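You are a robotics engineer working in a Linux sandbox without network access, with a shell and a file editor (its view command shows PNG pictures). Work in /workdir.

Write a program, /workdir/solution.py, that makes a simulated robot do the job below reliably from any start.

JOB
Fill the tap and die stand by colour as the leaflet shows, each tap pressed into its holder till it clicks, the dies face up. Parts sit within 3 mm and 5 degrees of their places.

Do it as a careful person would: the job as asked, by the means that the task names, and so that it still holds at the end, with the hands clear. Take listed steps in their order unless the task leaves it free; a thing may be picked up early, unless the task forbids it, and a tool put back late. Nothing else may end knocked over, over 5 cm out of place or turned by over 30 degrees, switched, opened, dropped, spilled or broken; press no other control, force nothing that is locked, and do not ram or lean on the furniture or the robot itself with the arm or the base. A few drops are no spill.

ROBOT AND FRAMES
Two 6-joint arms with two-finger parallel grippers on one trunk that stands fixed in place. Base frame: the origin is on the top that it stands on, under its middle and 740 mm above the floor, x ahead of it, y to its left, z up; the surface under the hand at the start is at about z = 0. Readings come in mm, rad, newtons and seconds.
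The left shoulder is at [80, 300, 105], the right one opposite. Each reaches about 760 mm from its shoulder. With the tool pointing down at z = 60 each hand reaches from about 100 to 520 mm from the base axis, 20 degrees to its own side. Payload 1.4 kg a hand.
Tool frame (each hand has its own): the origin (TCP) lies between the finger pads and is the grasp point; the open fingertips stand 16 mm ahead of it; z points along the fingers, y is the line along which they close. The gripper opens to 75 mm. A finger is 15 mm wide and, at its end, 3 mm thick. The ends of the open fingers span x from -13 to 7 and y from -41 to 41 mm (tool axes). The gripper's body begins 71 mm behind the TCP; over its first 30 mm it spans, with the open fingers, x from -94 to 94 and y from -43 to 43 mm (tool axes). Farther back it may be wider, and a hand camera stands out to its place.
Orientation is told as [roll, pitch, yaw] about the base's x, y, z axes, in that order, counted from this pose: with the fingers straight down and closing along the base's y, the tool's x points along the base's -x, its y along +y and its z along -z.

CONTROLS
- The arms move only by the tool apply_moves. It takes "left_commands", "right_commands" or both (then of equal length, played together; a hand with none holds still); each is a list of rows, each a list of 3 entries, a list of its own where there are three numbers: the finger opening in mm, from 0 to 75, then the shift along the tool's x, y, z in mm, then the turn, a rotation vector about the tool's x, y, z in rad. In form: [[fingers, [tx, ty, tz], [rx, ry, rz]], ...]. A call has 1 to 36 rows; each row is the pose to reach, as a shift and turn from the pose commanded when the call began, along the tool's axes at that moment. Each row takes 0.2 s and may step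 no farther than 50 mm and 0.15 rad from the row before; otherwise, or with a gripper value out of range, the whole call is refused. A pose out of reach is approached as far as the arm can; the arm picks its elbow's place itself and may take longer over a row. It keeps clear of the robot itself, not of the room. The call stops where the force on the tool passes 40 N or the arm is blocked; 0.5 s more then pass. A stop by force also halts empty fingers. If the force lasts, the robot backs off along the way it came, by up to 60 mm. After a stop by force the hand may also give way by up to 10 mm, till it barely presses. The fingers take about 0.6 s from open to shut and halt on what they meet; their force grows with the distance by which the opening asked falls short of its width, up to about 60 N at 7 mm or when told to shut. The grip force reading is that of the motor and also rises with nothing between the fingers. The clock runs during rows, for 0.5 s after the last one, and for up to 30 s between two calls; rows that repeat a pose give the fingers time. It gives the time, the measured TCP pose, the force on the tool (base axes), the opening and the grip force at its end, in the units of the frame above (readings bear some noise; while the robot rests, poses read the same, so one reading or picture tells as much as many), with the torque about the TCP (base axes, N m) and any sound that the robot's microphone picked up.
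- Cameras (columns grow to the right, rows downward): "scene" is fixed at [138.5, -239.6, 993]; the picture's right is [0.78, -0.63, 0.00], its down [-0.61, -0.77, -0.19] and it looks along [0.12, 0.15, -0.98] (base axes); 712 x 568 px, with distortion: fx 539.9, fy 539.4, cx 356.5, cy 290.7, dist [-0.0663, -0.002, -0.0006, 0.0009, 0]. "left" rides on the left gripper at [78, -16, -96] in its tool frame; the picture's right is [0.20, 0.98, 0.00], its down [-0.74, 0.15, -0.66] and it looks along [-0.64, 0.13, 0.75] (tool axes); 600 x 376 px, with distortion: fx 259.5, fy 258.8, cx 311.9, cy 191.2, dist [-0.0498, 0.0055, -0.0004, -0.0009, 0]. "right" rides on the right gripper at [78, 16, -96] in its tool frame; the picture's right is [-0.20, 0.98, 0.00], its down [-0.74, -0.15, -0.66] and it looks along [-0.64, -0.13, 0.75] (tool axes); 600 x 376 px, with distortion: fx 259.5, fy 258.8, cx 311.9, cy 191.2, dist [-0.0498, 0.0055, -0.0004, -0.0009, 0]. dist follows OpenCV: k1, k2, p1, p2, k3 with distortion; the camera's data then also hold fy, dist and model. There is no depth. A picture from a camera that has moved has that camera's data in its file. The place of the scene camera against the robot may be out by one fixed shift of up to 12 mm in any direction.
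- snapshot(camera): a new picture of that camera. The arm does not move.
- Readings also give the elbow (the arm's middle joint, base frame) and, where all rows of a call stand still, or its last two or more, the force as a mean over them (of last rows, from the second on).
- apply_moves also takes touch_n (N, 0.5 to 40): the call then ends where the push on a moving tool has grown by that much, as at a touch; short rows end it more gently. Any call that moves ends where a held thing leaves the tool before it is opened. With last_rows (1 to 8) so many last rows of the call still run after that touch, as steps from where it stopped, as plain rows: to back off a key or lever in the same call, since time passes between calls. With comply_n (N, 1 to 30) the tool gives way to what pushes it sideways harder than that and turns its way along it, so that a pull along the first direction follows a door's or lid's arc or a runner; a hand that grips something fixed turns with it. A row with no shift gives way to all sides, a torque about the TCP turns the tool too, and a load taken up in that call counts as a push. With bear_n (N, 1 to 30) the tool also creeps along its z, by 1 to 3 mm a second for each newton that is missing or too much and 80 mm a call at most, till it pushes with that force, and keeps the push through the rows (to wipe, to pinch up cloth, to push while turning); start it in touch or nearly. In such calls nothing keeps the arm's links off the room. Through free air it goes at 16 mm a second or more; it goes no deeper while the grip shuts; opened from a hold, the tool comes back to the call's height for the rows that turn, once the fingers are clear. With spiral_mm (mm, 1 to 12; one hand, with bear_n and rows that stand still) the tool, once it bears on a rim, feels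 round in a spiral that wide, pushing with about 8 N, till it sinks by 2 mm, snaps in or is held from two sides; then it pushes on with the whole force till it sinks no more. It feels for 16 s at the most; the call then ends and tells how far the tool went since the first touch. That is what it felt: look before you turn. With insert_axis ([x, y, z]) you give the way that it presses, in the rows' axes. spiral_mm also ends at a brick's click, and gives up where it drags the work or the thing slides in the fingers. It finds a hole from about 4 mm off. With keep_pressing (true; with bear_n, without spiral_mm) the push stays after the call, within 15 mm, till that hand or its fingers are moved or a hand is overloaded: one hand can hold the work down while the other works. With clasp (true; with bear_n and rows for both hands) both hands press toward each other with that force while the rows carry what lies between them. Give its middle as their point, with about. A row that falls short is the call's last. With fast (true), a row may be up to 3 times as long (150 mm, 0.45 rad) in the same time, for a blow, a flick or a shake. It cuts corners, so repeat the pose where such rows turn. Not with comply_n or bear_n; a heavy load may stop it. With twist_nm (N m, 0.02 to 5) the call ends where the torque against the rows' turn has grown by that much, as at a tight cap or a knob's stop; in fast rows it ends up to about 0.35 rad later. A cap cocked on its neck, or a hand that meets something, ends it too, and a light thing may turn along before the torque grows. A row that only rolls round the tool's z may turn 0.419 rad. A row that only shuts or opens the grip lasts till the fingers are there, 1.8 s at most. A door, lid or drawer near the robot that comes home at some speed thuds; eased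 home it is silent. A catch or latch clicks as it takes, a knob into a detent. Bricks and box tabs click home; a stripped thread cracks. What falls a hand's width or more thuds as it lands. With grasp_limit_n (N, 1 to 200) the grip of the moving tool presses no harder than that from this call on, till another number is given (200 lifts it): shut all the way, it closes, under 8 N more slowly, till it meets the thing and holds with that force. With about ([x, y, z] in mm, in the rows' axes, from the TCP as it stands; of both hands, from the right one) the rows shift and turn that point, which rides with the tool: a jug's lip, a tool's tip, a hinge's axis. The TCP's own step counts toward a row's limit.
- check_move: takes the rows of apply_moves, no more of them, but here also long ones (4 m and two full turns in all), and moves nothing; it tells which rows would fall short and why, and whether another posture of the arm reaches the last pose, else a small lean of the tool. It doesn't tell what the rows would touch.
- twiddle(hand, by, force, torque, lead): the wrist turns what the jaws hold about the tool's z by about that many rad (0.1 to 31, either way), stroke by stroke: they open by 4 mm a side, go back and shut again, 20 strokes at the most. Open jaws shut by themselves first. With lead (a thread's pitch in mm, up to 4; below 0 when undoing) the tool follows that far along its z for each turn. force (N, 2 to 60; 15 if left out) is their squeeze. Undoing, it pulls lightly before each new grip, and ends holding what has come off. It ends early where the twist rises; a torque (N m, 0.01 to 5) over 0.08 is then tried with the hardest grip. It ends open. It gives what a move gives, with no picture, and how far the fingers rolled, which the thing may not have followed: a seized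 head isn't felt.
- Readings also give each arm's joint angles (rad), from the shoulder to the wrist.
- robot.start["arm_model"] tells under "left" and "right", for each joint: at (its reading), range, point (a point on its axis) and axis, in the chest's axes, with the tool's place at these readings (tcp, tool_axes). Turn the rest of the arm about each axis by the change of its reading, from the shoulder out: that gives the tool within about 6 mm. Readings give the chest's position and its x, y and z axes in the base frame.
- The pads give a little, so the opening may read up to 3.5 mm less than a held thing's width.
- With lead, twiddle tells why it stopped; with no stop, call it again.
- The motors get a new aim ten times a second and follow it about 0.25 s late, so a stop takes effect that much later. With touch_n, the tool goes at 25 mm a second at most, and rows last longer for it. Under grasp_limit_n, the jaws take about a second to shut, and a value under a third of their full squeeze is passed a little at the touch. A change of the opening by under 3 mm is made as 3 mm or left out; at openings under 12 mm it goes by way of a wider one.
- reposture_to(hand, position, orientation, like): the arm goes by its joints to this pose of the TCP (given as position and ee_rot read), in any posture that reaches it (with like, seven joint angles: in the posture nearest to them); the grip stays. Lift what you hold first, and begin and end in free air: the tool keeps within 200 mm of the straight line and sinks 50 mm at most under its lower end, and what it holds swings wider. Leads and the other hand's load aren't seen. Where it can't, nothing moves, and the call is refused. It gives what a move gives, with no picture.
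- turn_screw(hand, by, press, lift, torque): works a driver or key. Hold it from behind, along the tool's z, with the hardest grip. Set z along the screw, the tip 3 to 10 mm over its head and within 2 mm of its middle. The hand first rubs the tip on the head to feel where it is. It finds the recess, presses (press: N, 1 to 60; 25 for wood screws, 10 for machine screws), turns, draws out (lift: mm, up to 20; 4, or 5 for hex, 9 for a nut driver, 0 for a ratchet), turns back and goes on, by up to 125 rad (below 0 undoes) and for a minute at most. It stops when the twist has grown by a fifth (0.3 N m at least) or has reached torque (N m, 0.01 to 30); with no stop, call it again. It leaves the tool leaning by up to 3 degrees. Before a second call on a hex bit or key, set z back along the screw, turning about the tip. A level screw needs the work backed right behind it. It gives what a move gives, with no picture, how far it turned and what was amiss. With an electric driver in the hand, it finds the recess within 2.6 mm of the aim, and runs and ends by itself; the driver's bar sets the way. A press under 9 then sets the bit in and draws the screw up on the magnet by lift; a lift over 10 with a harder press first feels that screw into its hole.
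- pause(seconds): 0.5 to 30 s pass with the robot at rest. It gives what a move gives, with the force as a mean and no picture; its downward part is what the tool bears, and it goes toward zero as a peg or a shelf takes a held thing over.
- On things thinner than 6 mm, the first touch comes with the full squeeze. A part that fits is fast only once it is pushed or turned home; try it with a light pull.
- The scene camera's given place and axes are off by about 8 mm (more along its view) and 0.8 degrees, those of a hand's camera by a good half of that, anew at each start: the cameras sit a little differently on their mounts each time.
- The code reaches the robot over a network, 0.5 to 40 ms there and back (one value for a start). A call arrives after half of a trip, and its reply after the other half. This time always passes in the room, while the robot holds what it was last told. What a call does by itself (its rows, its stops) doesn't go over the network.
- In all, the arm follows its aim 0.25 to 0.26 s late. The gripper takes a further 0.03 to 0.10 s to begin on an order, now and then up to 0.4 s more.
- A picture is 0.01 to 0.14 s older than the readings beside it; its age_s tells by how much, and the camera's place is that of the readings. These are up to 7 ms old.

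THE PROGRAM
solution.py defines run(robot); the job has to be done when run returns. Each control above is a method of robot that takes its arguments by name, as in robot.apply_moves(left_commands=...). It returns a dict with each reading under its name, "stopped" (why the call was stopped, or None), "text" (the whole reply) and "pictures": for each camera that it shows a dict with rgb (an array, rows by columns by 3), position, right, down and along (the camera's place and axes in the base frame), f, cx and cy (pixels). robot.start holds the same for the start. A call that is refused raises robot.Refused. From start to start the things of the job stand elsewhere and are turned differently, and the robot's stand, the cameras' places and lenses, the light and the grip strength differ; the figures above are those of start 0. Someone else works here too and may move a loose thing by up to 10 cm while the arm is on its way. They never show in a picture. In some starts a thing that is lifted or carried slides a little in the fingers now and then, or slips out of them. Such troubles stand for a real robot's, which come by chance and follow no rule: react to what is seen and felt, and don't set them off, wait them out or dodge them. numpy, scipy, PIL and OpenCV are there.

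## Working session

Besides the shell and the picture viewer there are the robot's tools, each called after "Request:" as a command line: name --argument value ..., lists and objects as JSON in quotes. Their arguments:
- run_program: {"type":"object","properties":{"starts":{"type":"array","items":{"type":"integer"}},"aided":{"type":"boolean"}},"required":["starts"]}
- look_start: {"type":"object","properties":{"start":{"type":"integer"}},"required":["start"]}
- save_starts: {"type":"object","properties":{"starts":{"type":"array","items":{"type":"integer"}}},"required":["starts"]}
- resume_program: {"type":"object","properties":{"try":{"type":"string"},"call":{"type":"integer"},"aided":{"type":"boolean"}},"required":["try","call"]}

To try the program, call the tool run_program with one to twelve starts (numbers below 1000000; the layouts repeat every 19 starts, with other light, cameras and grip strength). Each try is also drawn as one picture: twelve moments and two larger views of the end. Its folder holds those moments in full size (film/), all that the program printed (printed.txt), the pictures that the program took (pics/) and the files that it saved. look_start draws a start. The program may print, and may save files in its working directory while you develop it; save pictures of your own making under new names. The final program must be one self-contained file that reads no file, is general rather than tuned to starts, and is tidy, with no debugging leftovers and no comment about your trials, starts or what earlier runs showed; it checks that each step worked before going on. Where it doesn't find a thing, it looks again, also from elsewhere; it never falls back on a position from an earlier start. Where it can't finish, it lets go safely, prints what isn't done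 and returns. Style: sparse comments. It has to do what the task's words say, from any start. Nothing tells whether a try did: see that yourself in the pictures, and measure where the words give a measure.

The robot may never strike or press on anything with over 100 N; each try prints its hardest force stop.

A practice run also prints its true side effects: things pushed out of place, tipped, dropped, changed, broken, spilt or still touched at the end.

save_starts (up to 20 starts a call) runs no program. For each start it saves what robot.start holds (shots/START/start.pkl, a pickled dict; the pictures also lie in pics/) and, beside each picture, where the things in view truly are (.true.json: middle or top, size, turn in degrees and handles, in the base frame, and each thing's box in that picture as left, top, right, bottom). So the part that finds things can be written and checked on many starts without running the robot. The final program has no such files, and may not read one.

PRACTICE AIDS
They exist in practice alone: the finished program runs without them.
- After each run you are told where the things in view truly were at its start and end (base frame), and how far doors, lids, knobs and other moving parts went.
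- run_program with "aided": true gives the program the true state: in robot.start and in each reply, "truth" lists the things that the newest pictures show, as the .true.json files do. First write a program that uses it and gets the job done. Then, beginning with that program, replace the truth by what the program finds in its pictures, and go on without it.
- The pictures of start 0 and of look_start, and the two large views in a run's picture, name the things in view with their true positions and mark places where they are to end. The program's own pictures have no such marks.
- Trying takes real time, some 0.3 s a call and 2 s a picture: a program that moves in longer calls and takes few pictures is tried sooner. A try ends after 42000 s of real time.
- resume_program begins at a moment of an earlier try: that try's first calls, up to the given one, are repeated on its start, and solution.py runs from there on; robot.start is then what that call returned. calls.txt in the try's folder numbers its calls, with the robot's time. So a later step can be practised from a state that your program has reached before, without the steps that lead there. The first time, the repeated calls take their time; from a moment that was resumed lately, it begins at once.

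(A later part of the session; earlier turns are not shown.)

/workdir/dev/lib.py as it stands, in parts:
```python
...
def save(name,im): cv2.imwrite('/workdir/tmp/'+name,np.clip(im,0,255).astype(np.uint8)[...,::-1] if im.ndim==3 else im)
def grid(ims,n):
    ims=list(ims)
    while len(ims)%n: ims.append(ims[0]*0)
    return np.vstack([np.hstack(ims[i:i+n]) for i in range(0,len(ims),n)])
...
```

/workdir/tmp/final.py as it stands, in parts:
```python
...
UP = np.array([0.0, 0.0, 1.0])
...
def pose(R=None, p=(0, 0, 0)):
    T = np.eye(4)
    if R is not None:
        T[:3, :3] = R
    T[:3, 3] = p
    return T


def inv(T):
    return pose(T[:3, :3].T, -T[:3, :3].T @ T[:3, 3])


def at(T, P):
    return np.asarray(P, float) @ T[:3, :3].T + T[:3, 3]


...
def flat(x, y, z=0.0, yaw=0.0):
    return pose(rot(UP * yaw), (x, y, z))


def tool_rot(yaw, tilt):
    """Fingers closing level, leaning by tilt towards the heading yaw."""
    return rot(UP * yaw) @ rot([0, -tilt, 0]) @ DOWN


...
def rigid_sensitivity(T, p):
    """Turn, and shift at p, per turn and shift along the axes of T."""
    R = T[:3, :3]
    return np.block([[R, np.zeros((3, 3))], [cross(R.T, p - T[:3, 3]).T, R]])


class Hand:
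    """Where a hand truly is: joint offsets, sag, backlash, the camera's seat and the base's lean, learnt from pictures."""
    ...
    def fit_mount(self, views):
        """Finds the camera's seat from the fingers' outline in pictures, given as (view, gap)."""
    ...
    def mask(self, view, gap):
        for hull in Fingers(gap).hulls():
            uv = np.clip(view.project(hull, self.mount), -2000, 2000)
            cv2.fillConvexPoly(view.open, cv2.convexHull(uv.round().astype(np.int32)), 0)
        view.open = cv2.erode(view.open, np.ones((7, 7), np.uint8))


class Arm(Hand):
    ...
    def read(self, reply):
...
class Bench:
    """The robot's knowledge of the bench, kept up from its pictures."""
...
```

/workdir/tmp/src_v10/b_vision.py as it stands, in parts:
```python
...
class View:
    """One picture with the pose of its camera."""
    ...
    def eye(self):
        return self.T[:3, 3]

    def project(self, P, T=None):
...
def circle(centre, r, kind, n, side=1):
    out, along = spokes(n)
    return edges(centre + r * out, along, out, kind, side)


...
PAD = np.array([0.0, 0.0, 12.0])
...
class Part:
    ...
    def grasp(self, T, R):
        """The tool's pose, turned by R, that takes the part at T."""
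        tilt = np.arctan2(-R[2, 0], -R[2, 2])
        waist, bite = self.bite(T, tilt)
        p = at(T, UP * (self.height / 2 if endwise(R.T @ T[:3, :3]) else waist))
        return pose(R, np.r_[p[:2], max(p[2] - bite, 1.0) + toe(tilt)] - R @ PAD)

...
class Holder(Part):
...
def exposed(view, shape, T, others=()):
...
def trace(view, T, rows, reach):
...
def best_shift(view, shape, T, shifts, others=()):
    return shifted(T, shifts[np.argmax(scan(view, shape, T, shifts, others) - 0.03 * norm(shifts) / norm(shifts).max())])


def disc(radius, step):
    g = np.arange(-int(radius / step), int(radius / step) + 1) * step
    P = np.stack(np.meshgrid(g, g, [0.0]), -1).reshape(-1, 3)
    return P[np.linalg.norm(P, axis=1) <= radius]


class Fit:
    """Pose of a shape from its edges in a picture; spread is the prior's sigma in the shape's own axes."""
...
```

View /workdir/tmp/a.png

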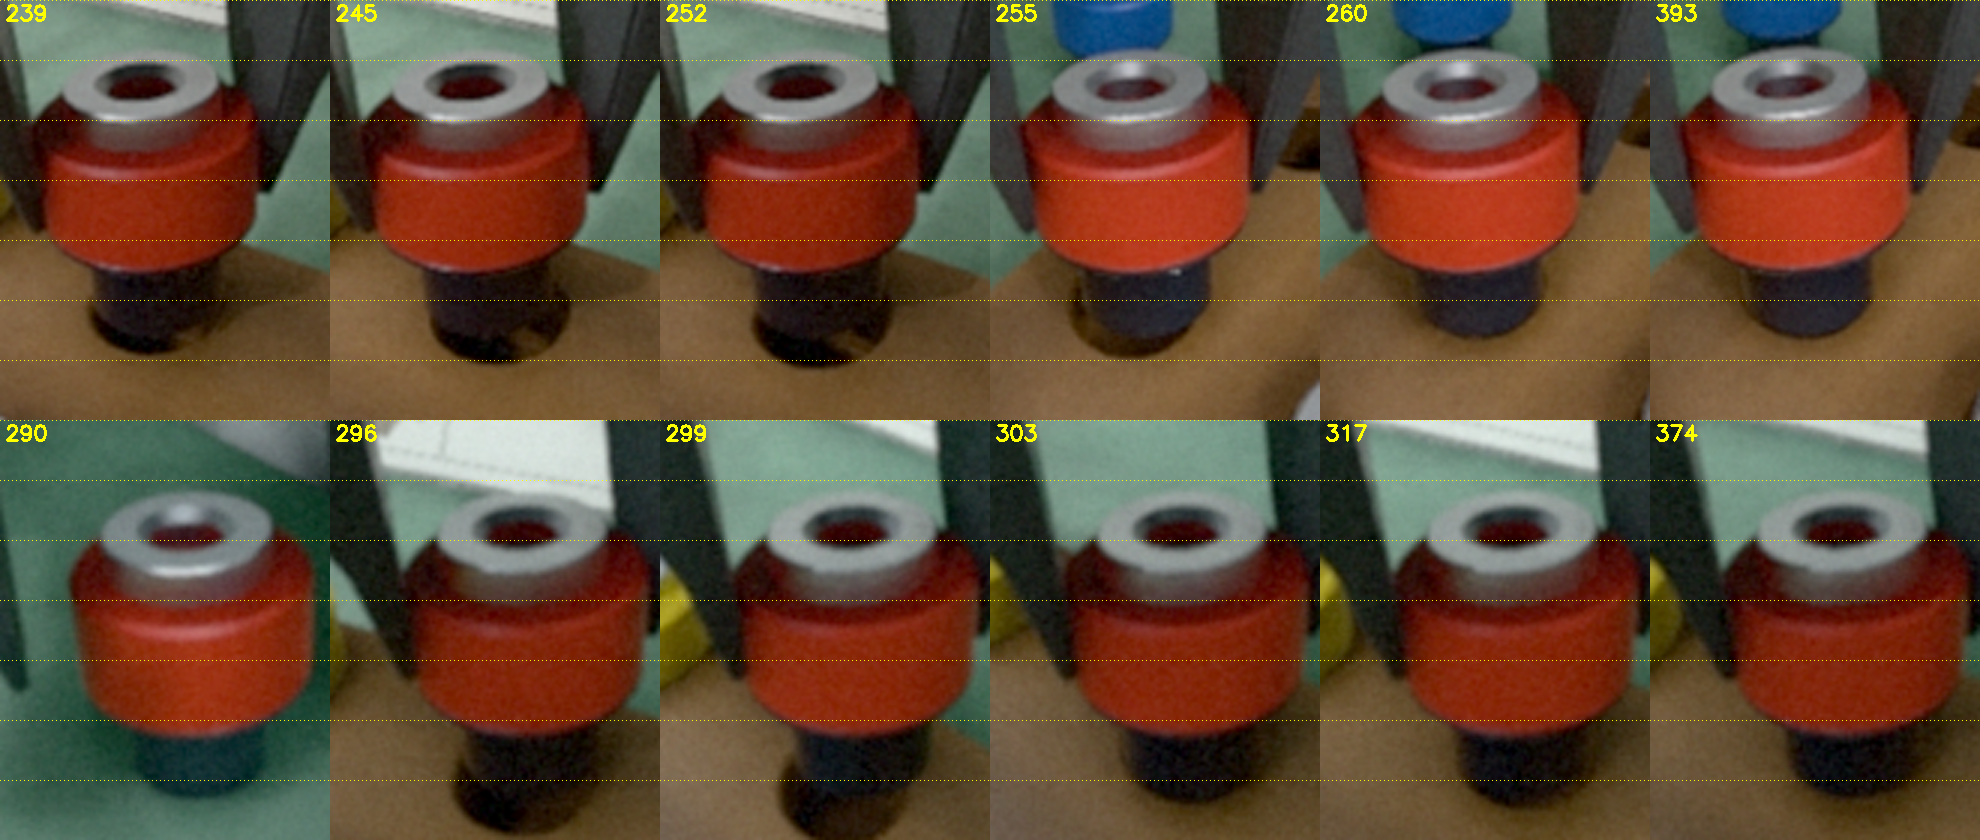

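```bash
cd /workdir && export OMP_NUM_THREADS=1 OPENBLAS_NUM_THREADS=1; cat > dev/t91.py <<'EOF'
exec(open('/workdir/dev/lib.py').read())
def load(run,n):
    f=glob.glob(f'/workdir/runs/{run}/pics/{n:03d}_*.png')[0]; j=json.load(open(f[:-3]+'json')); j['rgb']=cv2.imread(f)[...,::-1]; return View(j)
def mount(run):
    start=pickle.load(open('/workdir/shots/0/start.pkl','rb')); h=Hand(start,'right')
    vs=[load(run,n) for n in (26,29,31,34,37,39,42,45,47)]
    h.fit_mount([(v,l[5]) for v,l in zip(vs,Bench.LOOKOUTS)]); return h
def draw(v,shape,T,others):
    rows=exposed(v,shape,T,others)[0]; q,n,w=trace(v,T,rows,2); p=v.project(at(T,rows[:,:3]))
    x,y=(v.project(at(T,UP*25))-(50,55)).astype(int); s=5
    im=cv2.resize((255*(v.rgb[y:y+110,x:x+100]/65280.)**0.7).astype(np.uint8),None,fx=s,fy=s,interpolation=cv2.INTER_CUBIC)
    for a,b,c,k in zip(p,q,n,w):
        good=abs((a-b)@c)<1 and k>0.5
        cv2.circle(im,tuple(((a-[x,y]+.5)*s).astype(int).tolist()),3,(0,255,0) if good else (255,0,255) if k>0.5 else (0,120,255),-1)
    return im[::-1,::-1]
if __name__=='__main__':
  ims=[]
  for run,ns in (('039_start442',(296,317)),('041_start453',(245,260))):
    h=mount(run); shape=Holder(1)
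    for n in ns:
        v=load(run,n); v.T=h.mount; h.mask(v,37.); res=[]
        for tilt in np.radians([5,8,11,14,17,20,23,26]):
            T=inv(shape.grasp(np.eye(4),tool_rot(0,tilt))); G=pose(None,PAD)
            S=np.kron(np.eye(2),T[:3,:3].T)@rigid_sensitivity(G,T[:3,3]); sl=[(Plinth,T@flat(0,0,-8))]
            T=best_shift(v,shape,T,disc(12,1.0)[:,[0,2,1]]); sl=[(Plinth,T@flat(0,0,-8))]
            f=Fit(v,shape,T,S@np.diag(np.square([0.01,0.08,0.01,3,0.5,3]))@S.T,sl,(4,3,2))
            res.append((np.degrees(np.arctan2(-f.T[0,2],-f.T[2,2])),f,sl))
        print(run,n,' '.join('%.1f:%.2f/%d'%(t,f.support,f.count) for t,f,_ in res))
        for t,f,sl in (res[1],res[5]): ims.append(draw(v,shape,f.T,sl))
  save('a.png',grid(ims,4))
EOF
python3 dev/t91.py; sed -n '/^def edges/,/^class Part/p' src/b_vision.py
```

```text
039_start442 296 8.4:0.65/32 8.7:0.62/31 8.8:0.54/26 18.5:0.72/25 18.5:0.75/26 19.1:0.74/26 24.8:0.59/23 24.8:0.59/24
039_start442 317 7.7:0.68/34 7.9:0.65/32 7.9:0.62/31 14.6:0.68/32 16.7:0.79/29 25.1:0.56/22 25.6:0.52/20 25.7:0.52/20
041_start453 245 8.2:0.67/34 8.1:0.64/33 12.8:0.52/28 13.1:0.54/29 21.7:0.50/19 24.8:0.59/22 26.7:0.49/18 27.9:0.57/21
041_start453 260 7.6:0.60/31 7.9:0.63/32 7.6:0.57/29 8.0:0.61/31 17.8:0.75/27 18.0:0.78/28 18.2:0.75/27 18.7:0.93/22
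def edges(P, along, out, kind, side=1):
    """Rows of edge samples: point, tangent, outward way, material, and the side it lies on (0: any step in colour)."""
    rows = np.empty((len(P), 11))
    rows[:, :3], rows[:, 3:6], rows[:, 6:9], rows[:, 9], rows[:, 10] = P, along, out, kind, side
    return rows


def line(a, b, out, kind, n, side=1):
    a, b = np.array(a, float), np.array(b, float)
    f = 0.1 + 0.8 * np.arange(n)[:, None] / max(n - 1, 1)
    return edges(a + (b - a) * f, unit(b - a), out, kind, side)


@functools.cache
def spokes(n):
    a = (np.arange(n) + 0.5) * 2 * np.pi / n
    out = np.c_[np.cos(a), np.sin(a), np.zeros(n)]
    return out, cross(UP, out)


def circle(centre, r, kind, n, side=1):
    out, along = spokes(n)
    return edges(centre + r * out, along, out, kind, side)


def rectangle(centre, hx, hy, kind, nx, ny):
    c = np.array(centre, float)
    return np.vstack([line(c + (s * hx, -hy, 0), c + (s * hx, hy, 0), (s, 0, 0), kind, ny) for s in (1, -1)]
                     + [line(c + (-hx, s * hy, 0), c + (hx, s * hy, 0), (0, s, 0), kind, nx) for s in (1, -1)])


def limbs(eye, r, z0, z1, kind, n):
    spread = np.arccos(min(r / max(np.hypot(eye[0], eye[1]), 1e-6), 1.0))
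    if spread < 0.5:
        return np.zeros((0, 11))
    rows = []
    for a in np.arctan2(eye[1], eye[0]) + np.array([spread, -spread]):
        out = np.array([np.cos(a), np.sin(a), 0])
        rows.append(line(r * out + UP * z0, r * out + UP * z1, out, kind, n))
    return np.vstack(rows)


def facing(rows, eye):
    return ((eye - rows[:, :3]) * rows[:, 6:9]).sum(1) > 0


def blocked(P, eye, r, z0, z1):
    """Whether an upright cylinder lies between the points and the eye."""
    d = eye - P
    a, b = np.maximum((d[:, :2] ** 2).sum(1), 1e-9), (P[:, :2] * d[:, :2]).sum(1)
    disc = b * b - a * ((P[:, :2] ** 2).sum(1) - r * r)
    root = np.sqrt(np.maximum(disc, 0))
    dz = np.where(np.abs(d[:, 2]) < 1e-6, 1e-6, d[:, 2])
    t0, t1 = (z0 - P[:, 2]) / dz, (z1 - P[:, 2]) / dz
    first = np.maximum(np.maximum((-b - root) / a, np.minimum(t0, t1)), 0)
    return (disc > 0) & (first < np.minimum(np.minimum((-b + root) / a, np.maximum(t0, t1)), 1))


def drum(eye, r, z0, z1, kind, n, m, side=1):
    """The silhouette of a cylinder."""
    rows = [limbs(eye, r, z0, z1, kind, m)]
    for z, way in ((z1, 1), (z0, -1)):
        rim = circle(UP * z, r, kind, n)
        rows.append(rim[facing(rim, eye) != ((eye[2] - z) * way > 0)])
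        rows[-1][:, 8] = way
    rows = np.vstack(rows)
    rows[:, 10] = side
    return rows


def stripe(eye, r, z0, z1, kind, n):
    """Both edges of a painted band, where it faces the eye."""
    rows = []
    for z, way in ((z1, 1), (z0, -1)):
        rim = circle(UP * z, r, kind, n)
        rim = rim[(unit(eye - rim[:, :3]) * rim[:, 6:9]).sum(1) > 0.35]
        rim[:, 6:9] = UP * way
        rows.append(rim)
    return np.vstack(rows)


PAD = np.array([0.0, 0.0, 12.0])


def toe(tilt):
    """How far the fingertips reach below the pad's point."""
    return 4 * np.cos(tilt) + max(6 * np.sin(tilt), -11 * np.sin(tilt))


class Part:
```

View /workdir/tmp/a.png

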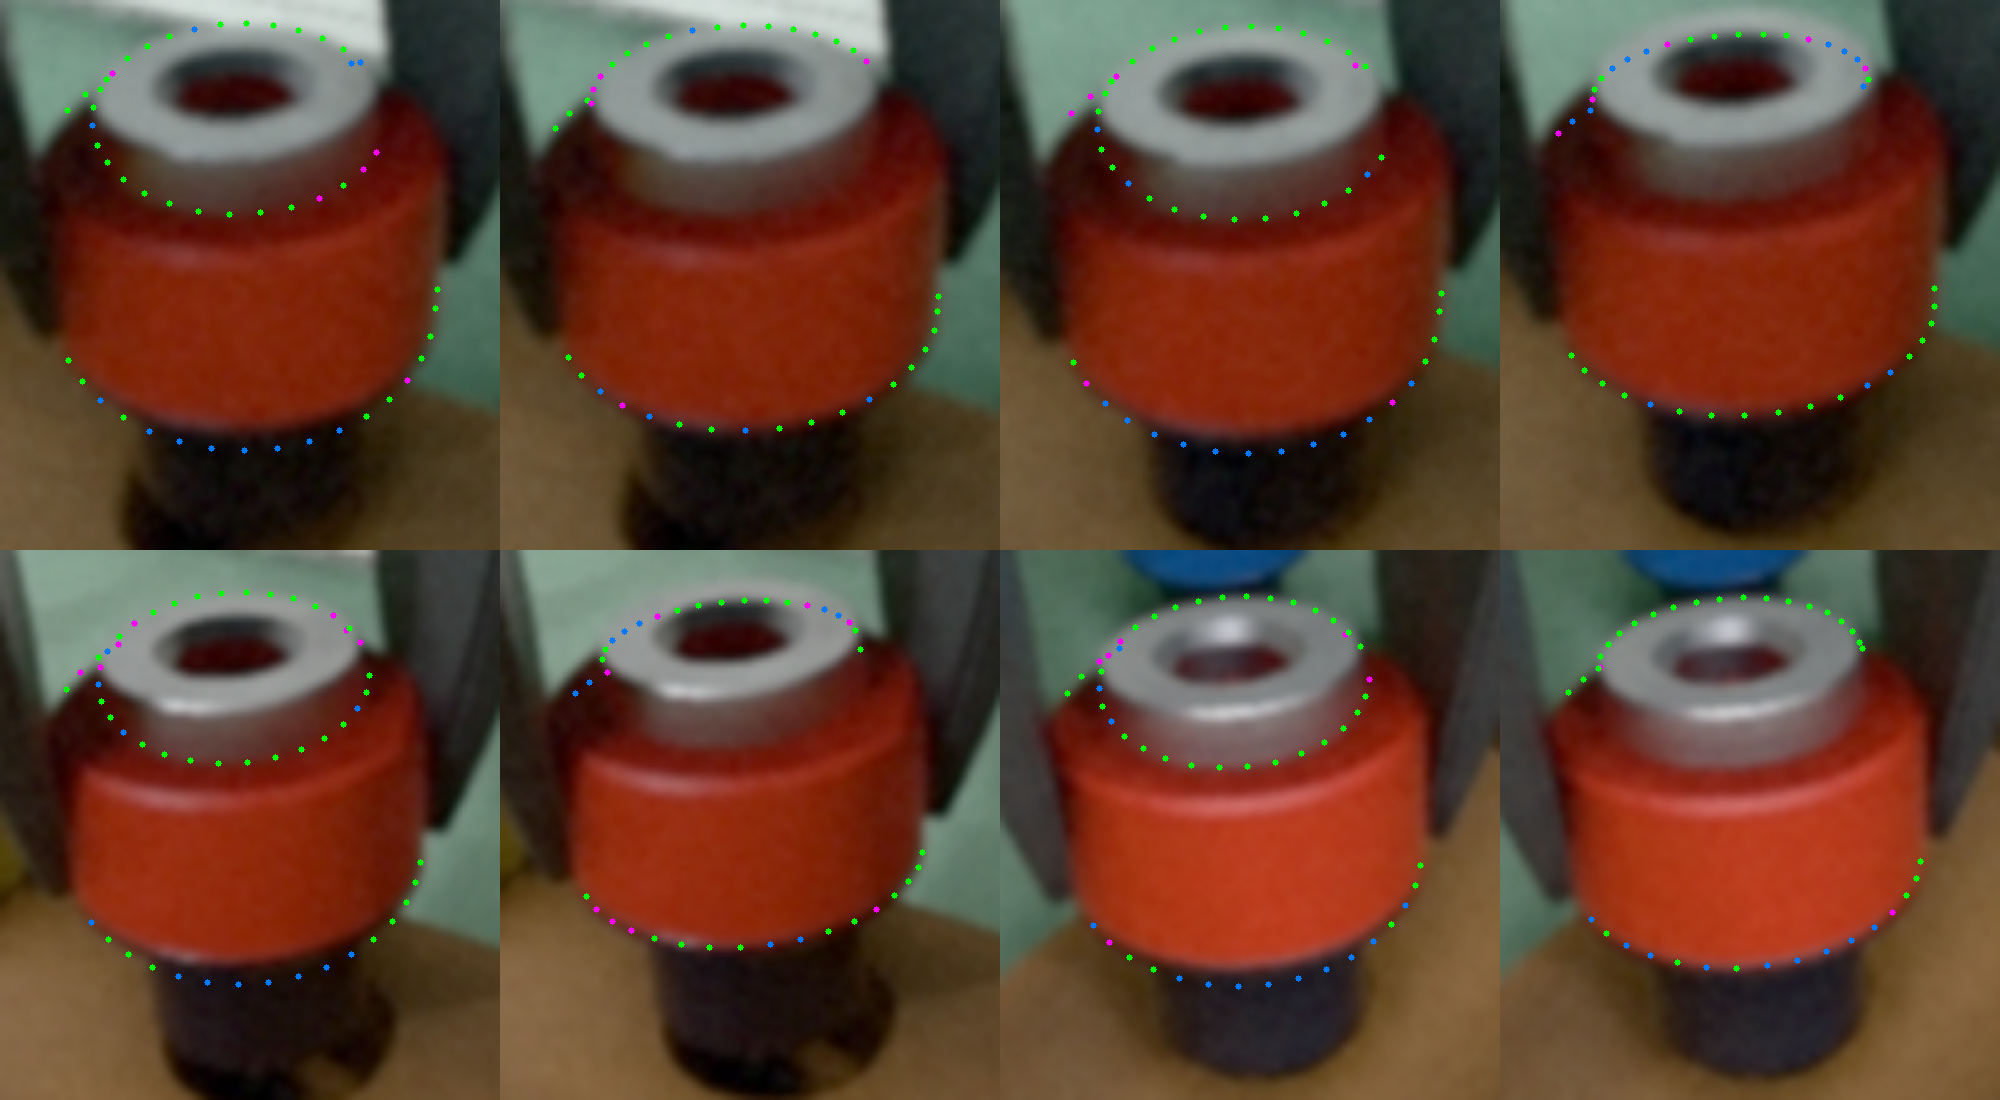

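```bash
cd /workdir && wc -l src/*.py solution.py && grep -n "def in_hand" -A70 src/g_job.py
```

```text
   191 src/a_geom.py
   555 src/b_vision.py
   359 src/c_arm.py
    68 src/d_space.py
   309 src/e_bench.py
   263 src/f_plan.py
   557 src/g_job.py
  2258 solution.py
  4560 total
122:    def in_hand(self, view, level=False):
123-        """The held part's pose; it can only shift and turn in the plane of the pads."""
124-        arm, (shape, held) = self.arm, self.held
125-        G = arm.T @ pose(None, PAD)
126-
127-        def fit(T, shift, turn):
128-            S = np.kron(np.eye(2), T[:3, :3].T) @ rigid_sensitivity(G, T[:3, 3])
129-            # A holder's black stub is left out, as it merges with the hole behind it.
130-            sleeve = [(Plinth, T @ flat(0, 0, -8))] * isinstance(shape, Holder)
131-            return Fit(view, shape, T, S @ np.diag(np.square([0.01, turn, 0.01, shift, 0.5, shift])) @ S.T, sleeve, (4, 3, 2))
132-
133-        best = stayed = fit(arm.T @ held, 0.8, 0.012)
134-        if stayed.support < 0.87:
135-            # A tap's turn hardly shows from here; it is left to the other hand's camera.
136-            turns, spread = ((0,), 0.025) if level or isinstance(shape, Tap) else ((0, 0.12, -0.12, 0.25, -0.25, 0.4, -0.4), 0.08)
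137-            turned = (G @ pose(rot([0, turn, 0])) @ inv(G) @ arm.T @ held for turn in turns)
138-            shifts = disc(12, 1.0)[:, [0, 2, 1]] @ G[:3, :3].T
139-            slid = max((fit(best_shift(view, shape, T, shifts), 3, spread) for T in turned), key=lambda f: f.count * f.support)
140-            gain = 1.0 if slid.support > max(0.8, stayed.support + 0.08) else 1.15 if slid.support > 0.68 else 1.7
141-            if slid.count > gain * stayed.count + 3 and self.bench.sure(slid):
142-                best = slid
143-        D = inv(arm.T) @ best.T  #D
144-        say("  in hand" if best is stayed else "  SLID", round(best.support, 2), round(best.count), D[:3, 3] - held[:3, 3], rotvec(D[:3, :3] @ held[:3, :3].T) * 1e3)  #D
145-        if best is not stayed:
146-            self.held = shape, inv(arm.T) @ best.T
147-        return inv(arm.T) @ best.T if self.bench.sure(best) else held
148-
149-    def sight_seat(self):
150-        """From one picture: the middle of the seat's rim, and the held part's pose."""
151-        bench, arm, shape = self.bench, self.arm, self.held[0]
152-        view = bench.look(arm, self.held)
153-        held = self.in_hand(view)
154-        carried = [(shape, arm.T @ held)]
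155-        fit = bench.match(view, bench.stand.shape, bench.stand.T, 0, [0.005] * 3 + [2, 2, 1.5], bench.others(None) + carried)
156-        stand = fit.T if fit.support > 0.6 and fit.count > 15 else bench.stand.T
157-        rim = at(stand, shape.place + UP * shape.depth)
158-        items = [(bench.stand.shape, stand)]  #D
159-        say("  stand", round(fit.support, 2), round(fit.count), rim - at(bench.stand.T, shape.place + UP * shape.depth))  #D
160-        if isinstance(shape, Tap):
161-            holder = bench.shapes[4 + shape.colour]
162-            seat = stand @ flat(*holder.place)
163-            fit = bench.match(view, holder, seat, 0, (0.01, 0.01, 0.01, 0.8, 0.8, 0.4), bench.others(holder) + carried)
164-            say("  holder", round(fit.support, 2), round(fit.count), at(fit.T, UP * holder.height) - rim)  #D
165-            seat = fit.T if bench.sure(fit) else seat
166-            items.append((holder, seat))  #D
167-            rim = at(seat, UP * holder.height)
168-            if self.witness:
169-                held = self.second_sight(holder, seat, held, view.eye)
170-        show(view, [(shape, arm.T @ held)] + items, "seat")  #D
171-        compare(shape, arm.T @ held, rim)  #D
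172-        return rim, held
173-
174-    def second_sight(self, holder, seat, held, eye):
175-        """The other hand's camera tells what the carrying hand's cannot: how far away the tap is from it, and how it leans."""
176-        bench, shape, T = self.bench, self.held[0], self.arm.T @ held
177-        view = bench.picture(self.witness)
178-        fit = bench.match(view, holder, seat, 6, (0.003, 0.003, 0.003, 3, 3, 2), bench.others(holder) + [(shape, T)])
179-        say("  witness holder", round(fit.support, 2), round(fit.count), fit.T[:3, 3] - seat[:3, 3])  #D
180-        if fit.support < 0.45 or fit.count < 15:
181-            return held
182-        view.T = shifted(view.T, seat[:3, 3] - fit.T[:3, 3])
183-        ring, others = UP * shape.ring, bench.others(shape)
184-        ray, across = unit(at(T, ring) - eye), self.arm.T[:3, 1]
185-
186-        def turned(turn):
187-            start = pose(rot(across * turn), at(T, ring)) @ shifted(T, -at(T, ring))
188-            axes = start[:3, :3].T @ np.c_[ray, across]
189-            S = np.c_[np.r_[0, 0, 0, 3 * axes[:, 0]], 0.02 * np.r_[axes[:, 1], cross(ring, axes[:, 1])]]
190-            start = best_shift(view, shape, start, np.linspace(-9, 9, 19)[:, None] * ray, others)
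191-            fit = Fit(view, shape, start, S @ S.T + np.diag(np.square([0.002] * 3 + [0.1, 0.1, 0.6])), others, (3, 2, 2))
192-            return fit.support - 0.06 * bool(turn) - 0.1 * abs(turn), fit
```

```bash
cd /workdir && cat dev/t91.py && cat dev/final.py && cat dev/ed.py && cat dev/mk.sh && ls runs | tail -12
```

```text
exec(open('/workdir/dev/lib.py').read())
def load(run,n):
    f=glob.glob(f'/workdir/runs/{run}/pics/{n:03d}_*.png')[0]; j=json.load(open(f[:-3]+'json')); j['rgb']=cv2.imread(f)[...,::-1]; return View(j)
def mount(run):
    start=pickle.load(open('/workdir/shots/0/start.pkl','rb')); h=Hand(start,'right')
    vs=[load(run,n) for n in (26,29,31,34,37,39,42,45,47)]
    h.fit_mount([(v,l[5]) for v,l in zip(vs,Bench.LOOKOUTS)]); return h
def draw(v,shape,T,others):
    rows=exposed(v,shape,T,others)[0]; q,n,w=trace(v,T,rows,2); p=v.project(at(T,rows[:,:3]))
    x,y=(v.project(at(T,UP*25))-(50,55)).astype(int); s=5
    im=cv2.resize((255*(v.rgb[y:y+110,x:x+100]/65280.)**0.7).astype(np.uint8),None,fx=s,fy=s,interpolation=cv2.INTER_CUBIC)
    for a,b,c,k in zip(p,q,n,w):
        good=abs((a-b)@c)<1 and k>0.5
        cv2.circle(im,tuple(((a-[x,y]+.5)*s).astype(int).tolist()),3,(0,255,0) if good else (255,0,255) if k>0.5 else (0,120,255),-1)
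    return im[::-1,::-1]
if __name__=='__main__':
  ims=[]
  for run,ns in (('039_start442',(296,317)),('041_start453',(245,260))):
    h=mount(run); shape=Holder(1)
    for n in ns:
        v=load(run,n); v.T=h.mount; h.mask(v,37.); res=[]
        for tilt in np.radians([5,8,11,14,17,20,23,26]):
            T=inv(shape.grasp(np.eye(4),tool_rot(0,tilt))); G=pose(None,PAD)
            S=np.kron(np.eye(2),T[:3,:3].T)@rigid_sensitivity(G,T[:3,3]); sl=[(Plinth,T@flat(0,0,-8))]
            T=best_shift(v,shape,T,disc(12,1.0)[:,[0,2,1]]); sl=[(Plinth,T@flat(0,0,-8))]
            f=Fit(v,shape,T,S@np.diag(np.square([0.01,0.08,0.01,3,0.5,3]))@S.T,sl,(4,3,2))
            res.append((np.degrees(np.arctan2(-f.T[0,2],-f.T[2,2])),f,sl))
        print(run,n,' '.join('%.1f:%.2f/%d'%(t,f.support,f.count) for t,f,_ in res))
        for t,f,sl in (res[1],res[5]): ims.append(draw(v,shape,f.T,sl))
  save('a.png',grid(ims,4))
import glob,ast,re,builtins,collections
src=''.join(open(f).read() for f in sorted(glob.glob('/workdir/src/[a-z]_*.py')))
out=''.join(l for l in src.splitlines(True) if not l.rstrip().endswith('#D'))
tree=ast.parse(out)
defined=set(dir(builtins))
for n in ast.walk(tree):
    if isinstance(n,(ast.FunctionDef,ast.ClassDef)): defined.add(n.name)
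    if isinstance(n,ast.Name) and isinstance(n.ctx,ast.Store): defined.add(n.id)
    if isinstance(n,ast.arg): defined.add(n.arg)
    if isinstance(n,ast.alias): defined.add(n.asname or n.name)
    if isinstance(n,ast.ExceptHandler) and n.name: defined.add(n.name)
loads=collections.Counter(n.id for n in ast.walk(tree) if isinstance(n,ast.Name) and isinstance(n.ctx,ast.Load))
attrs=collections.Counter(n.attr for n in ast.walk(tree) if isinstance(n,ast.Attribute) and isinstance(n.ctx,ast.Load))
print('undefined',set(loads)-defined)
print('unused defs',[n.name for n in ast.walk(tree) if isinstance(n,(ast.FunctionDef,ast.ClassDef)) and not loads[n.name]+attrs[n.name] and n.name[:2]!='__'])
print('unused imports',[n.asname or n.name for n in ast.walk(tree) if isinstance(n,ast.alias) and not loads[n.asname or n.name]])
print('unused attrs',{n.attr for n in ast.walk(tree) if isinstance(n,ast.Attribute) and isinstance(n.ctx,ast.Store) and not attrs[n.attr]})
for c in [tree]+[n for n in ast.walk(tree) if isinstance(n,ast.ClassDef)]:
    for s in c.body:
        if isinstance(s,ast.Assign):
            for n in ast.walk(s):
                if isinstance(n,ast.Name) and isinstance(n.ctx,ast.Store) and not loads[n.id]+attrs[n.id]: print('unused const',n.id)
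for f in ast.walk(tree):
    if isinstance(f,ast.FunctionDef):
        st={n.id for n in ast.walk(f) if isinstance(n,ast.Name) and isinstance(n.ctx,ast.Store)}|{a.arg for a in f.args.args}|{n.name for n in ast.walk(f) if isinstance(n,ast.ExceptHandler) and n.name}
        ld={n.id for n in ast.walk(f) if isinstance(n,ast.Name) and isinstance(n.ctx,ast.Load)}
        u=st-ld-{'_','self'}
        if u: print('unused local',f.name,u)
print('lines',out.count('\n'),'longest',sorted(map(len,out.split('\n')))[-12:], 'over 140:',sum(len(l)>140 for l in out.split('\n')))
open('/workdir/tmp/final.py','w').write(out)
def sub(f,a,b,n=1):
    s=open(f).read(); assert s.count(a)>=1,(f,a)
    if n==1: assert s.count(a)==1,(f,a,s.count(a))
    open(f,'w').write(s.replace(a,b))
def cut(f,a,b,new):
    s=open(f).read(); i=s.index(a); j=s.index(b,i) if b else len(s)
    open(f,'w').write(s[:i]+new+s[j:])
A,B,C,D,E,F,G=['/workdir/src/'+n+'.py' for n in 'a_geom b_vision c_arm d_space e_bench f_plan g_job'.split()]
#!/bin/sh
cd /workdir; cat src/[a-z]_*.py "$@" > solution.py; python3 -c "import ast;ast.parse(open('solution.py').read())"; wc -l solution.py
041_start451
041_start452
041_start453
041_start454
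041_start455
041_start456
041_start457
041_start458
041_start463
042_start442
042_start453
043_start453
```

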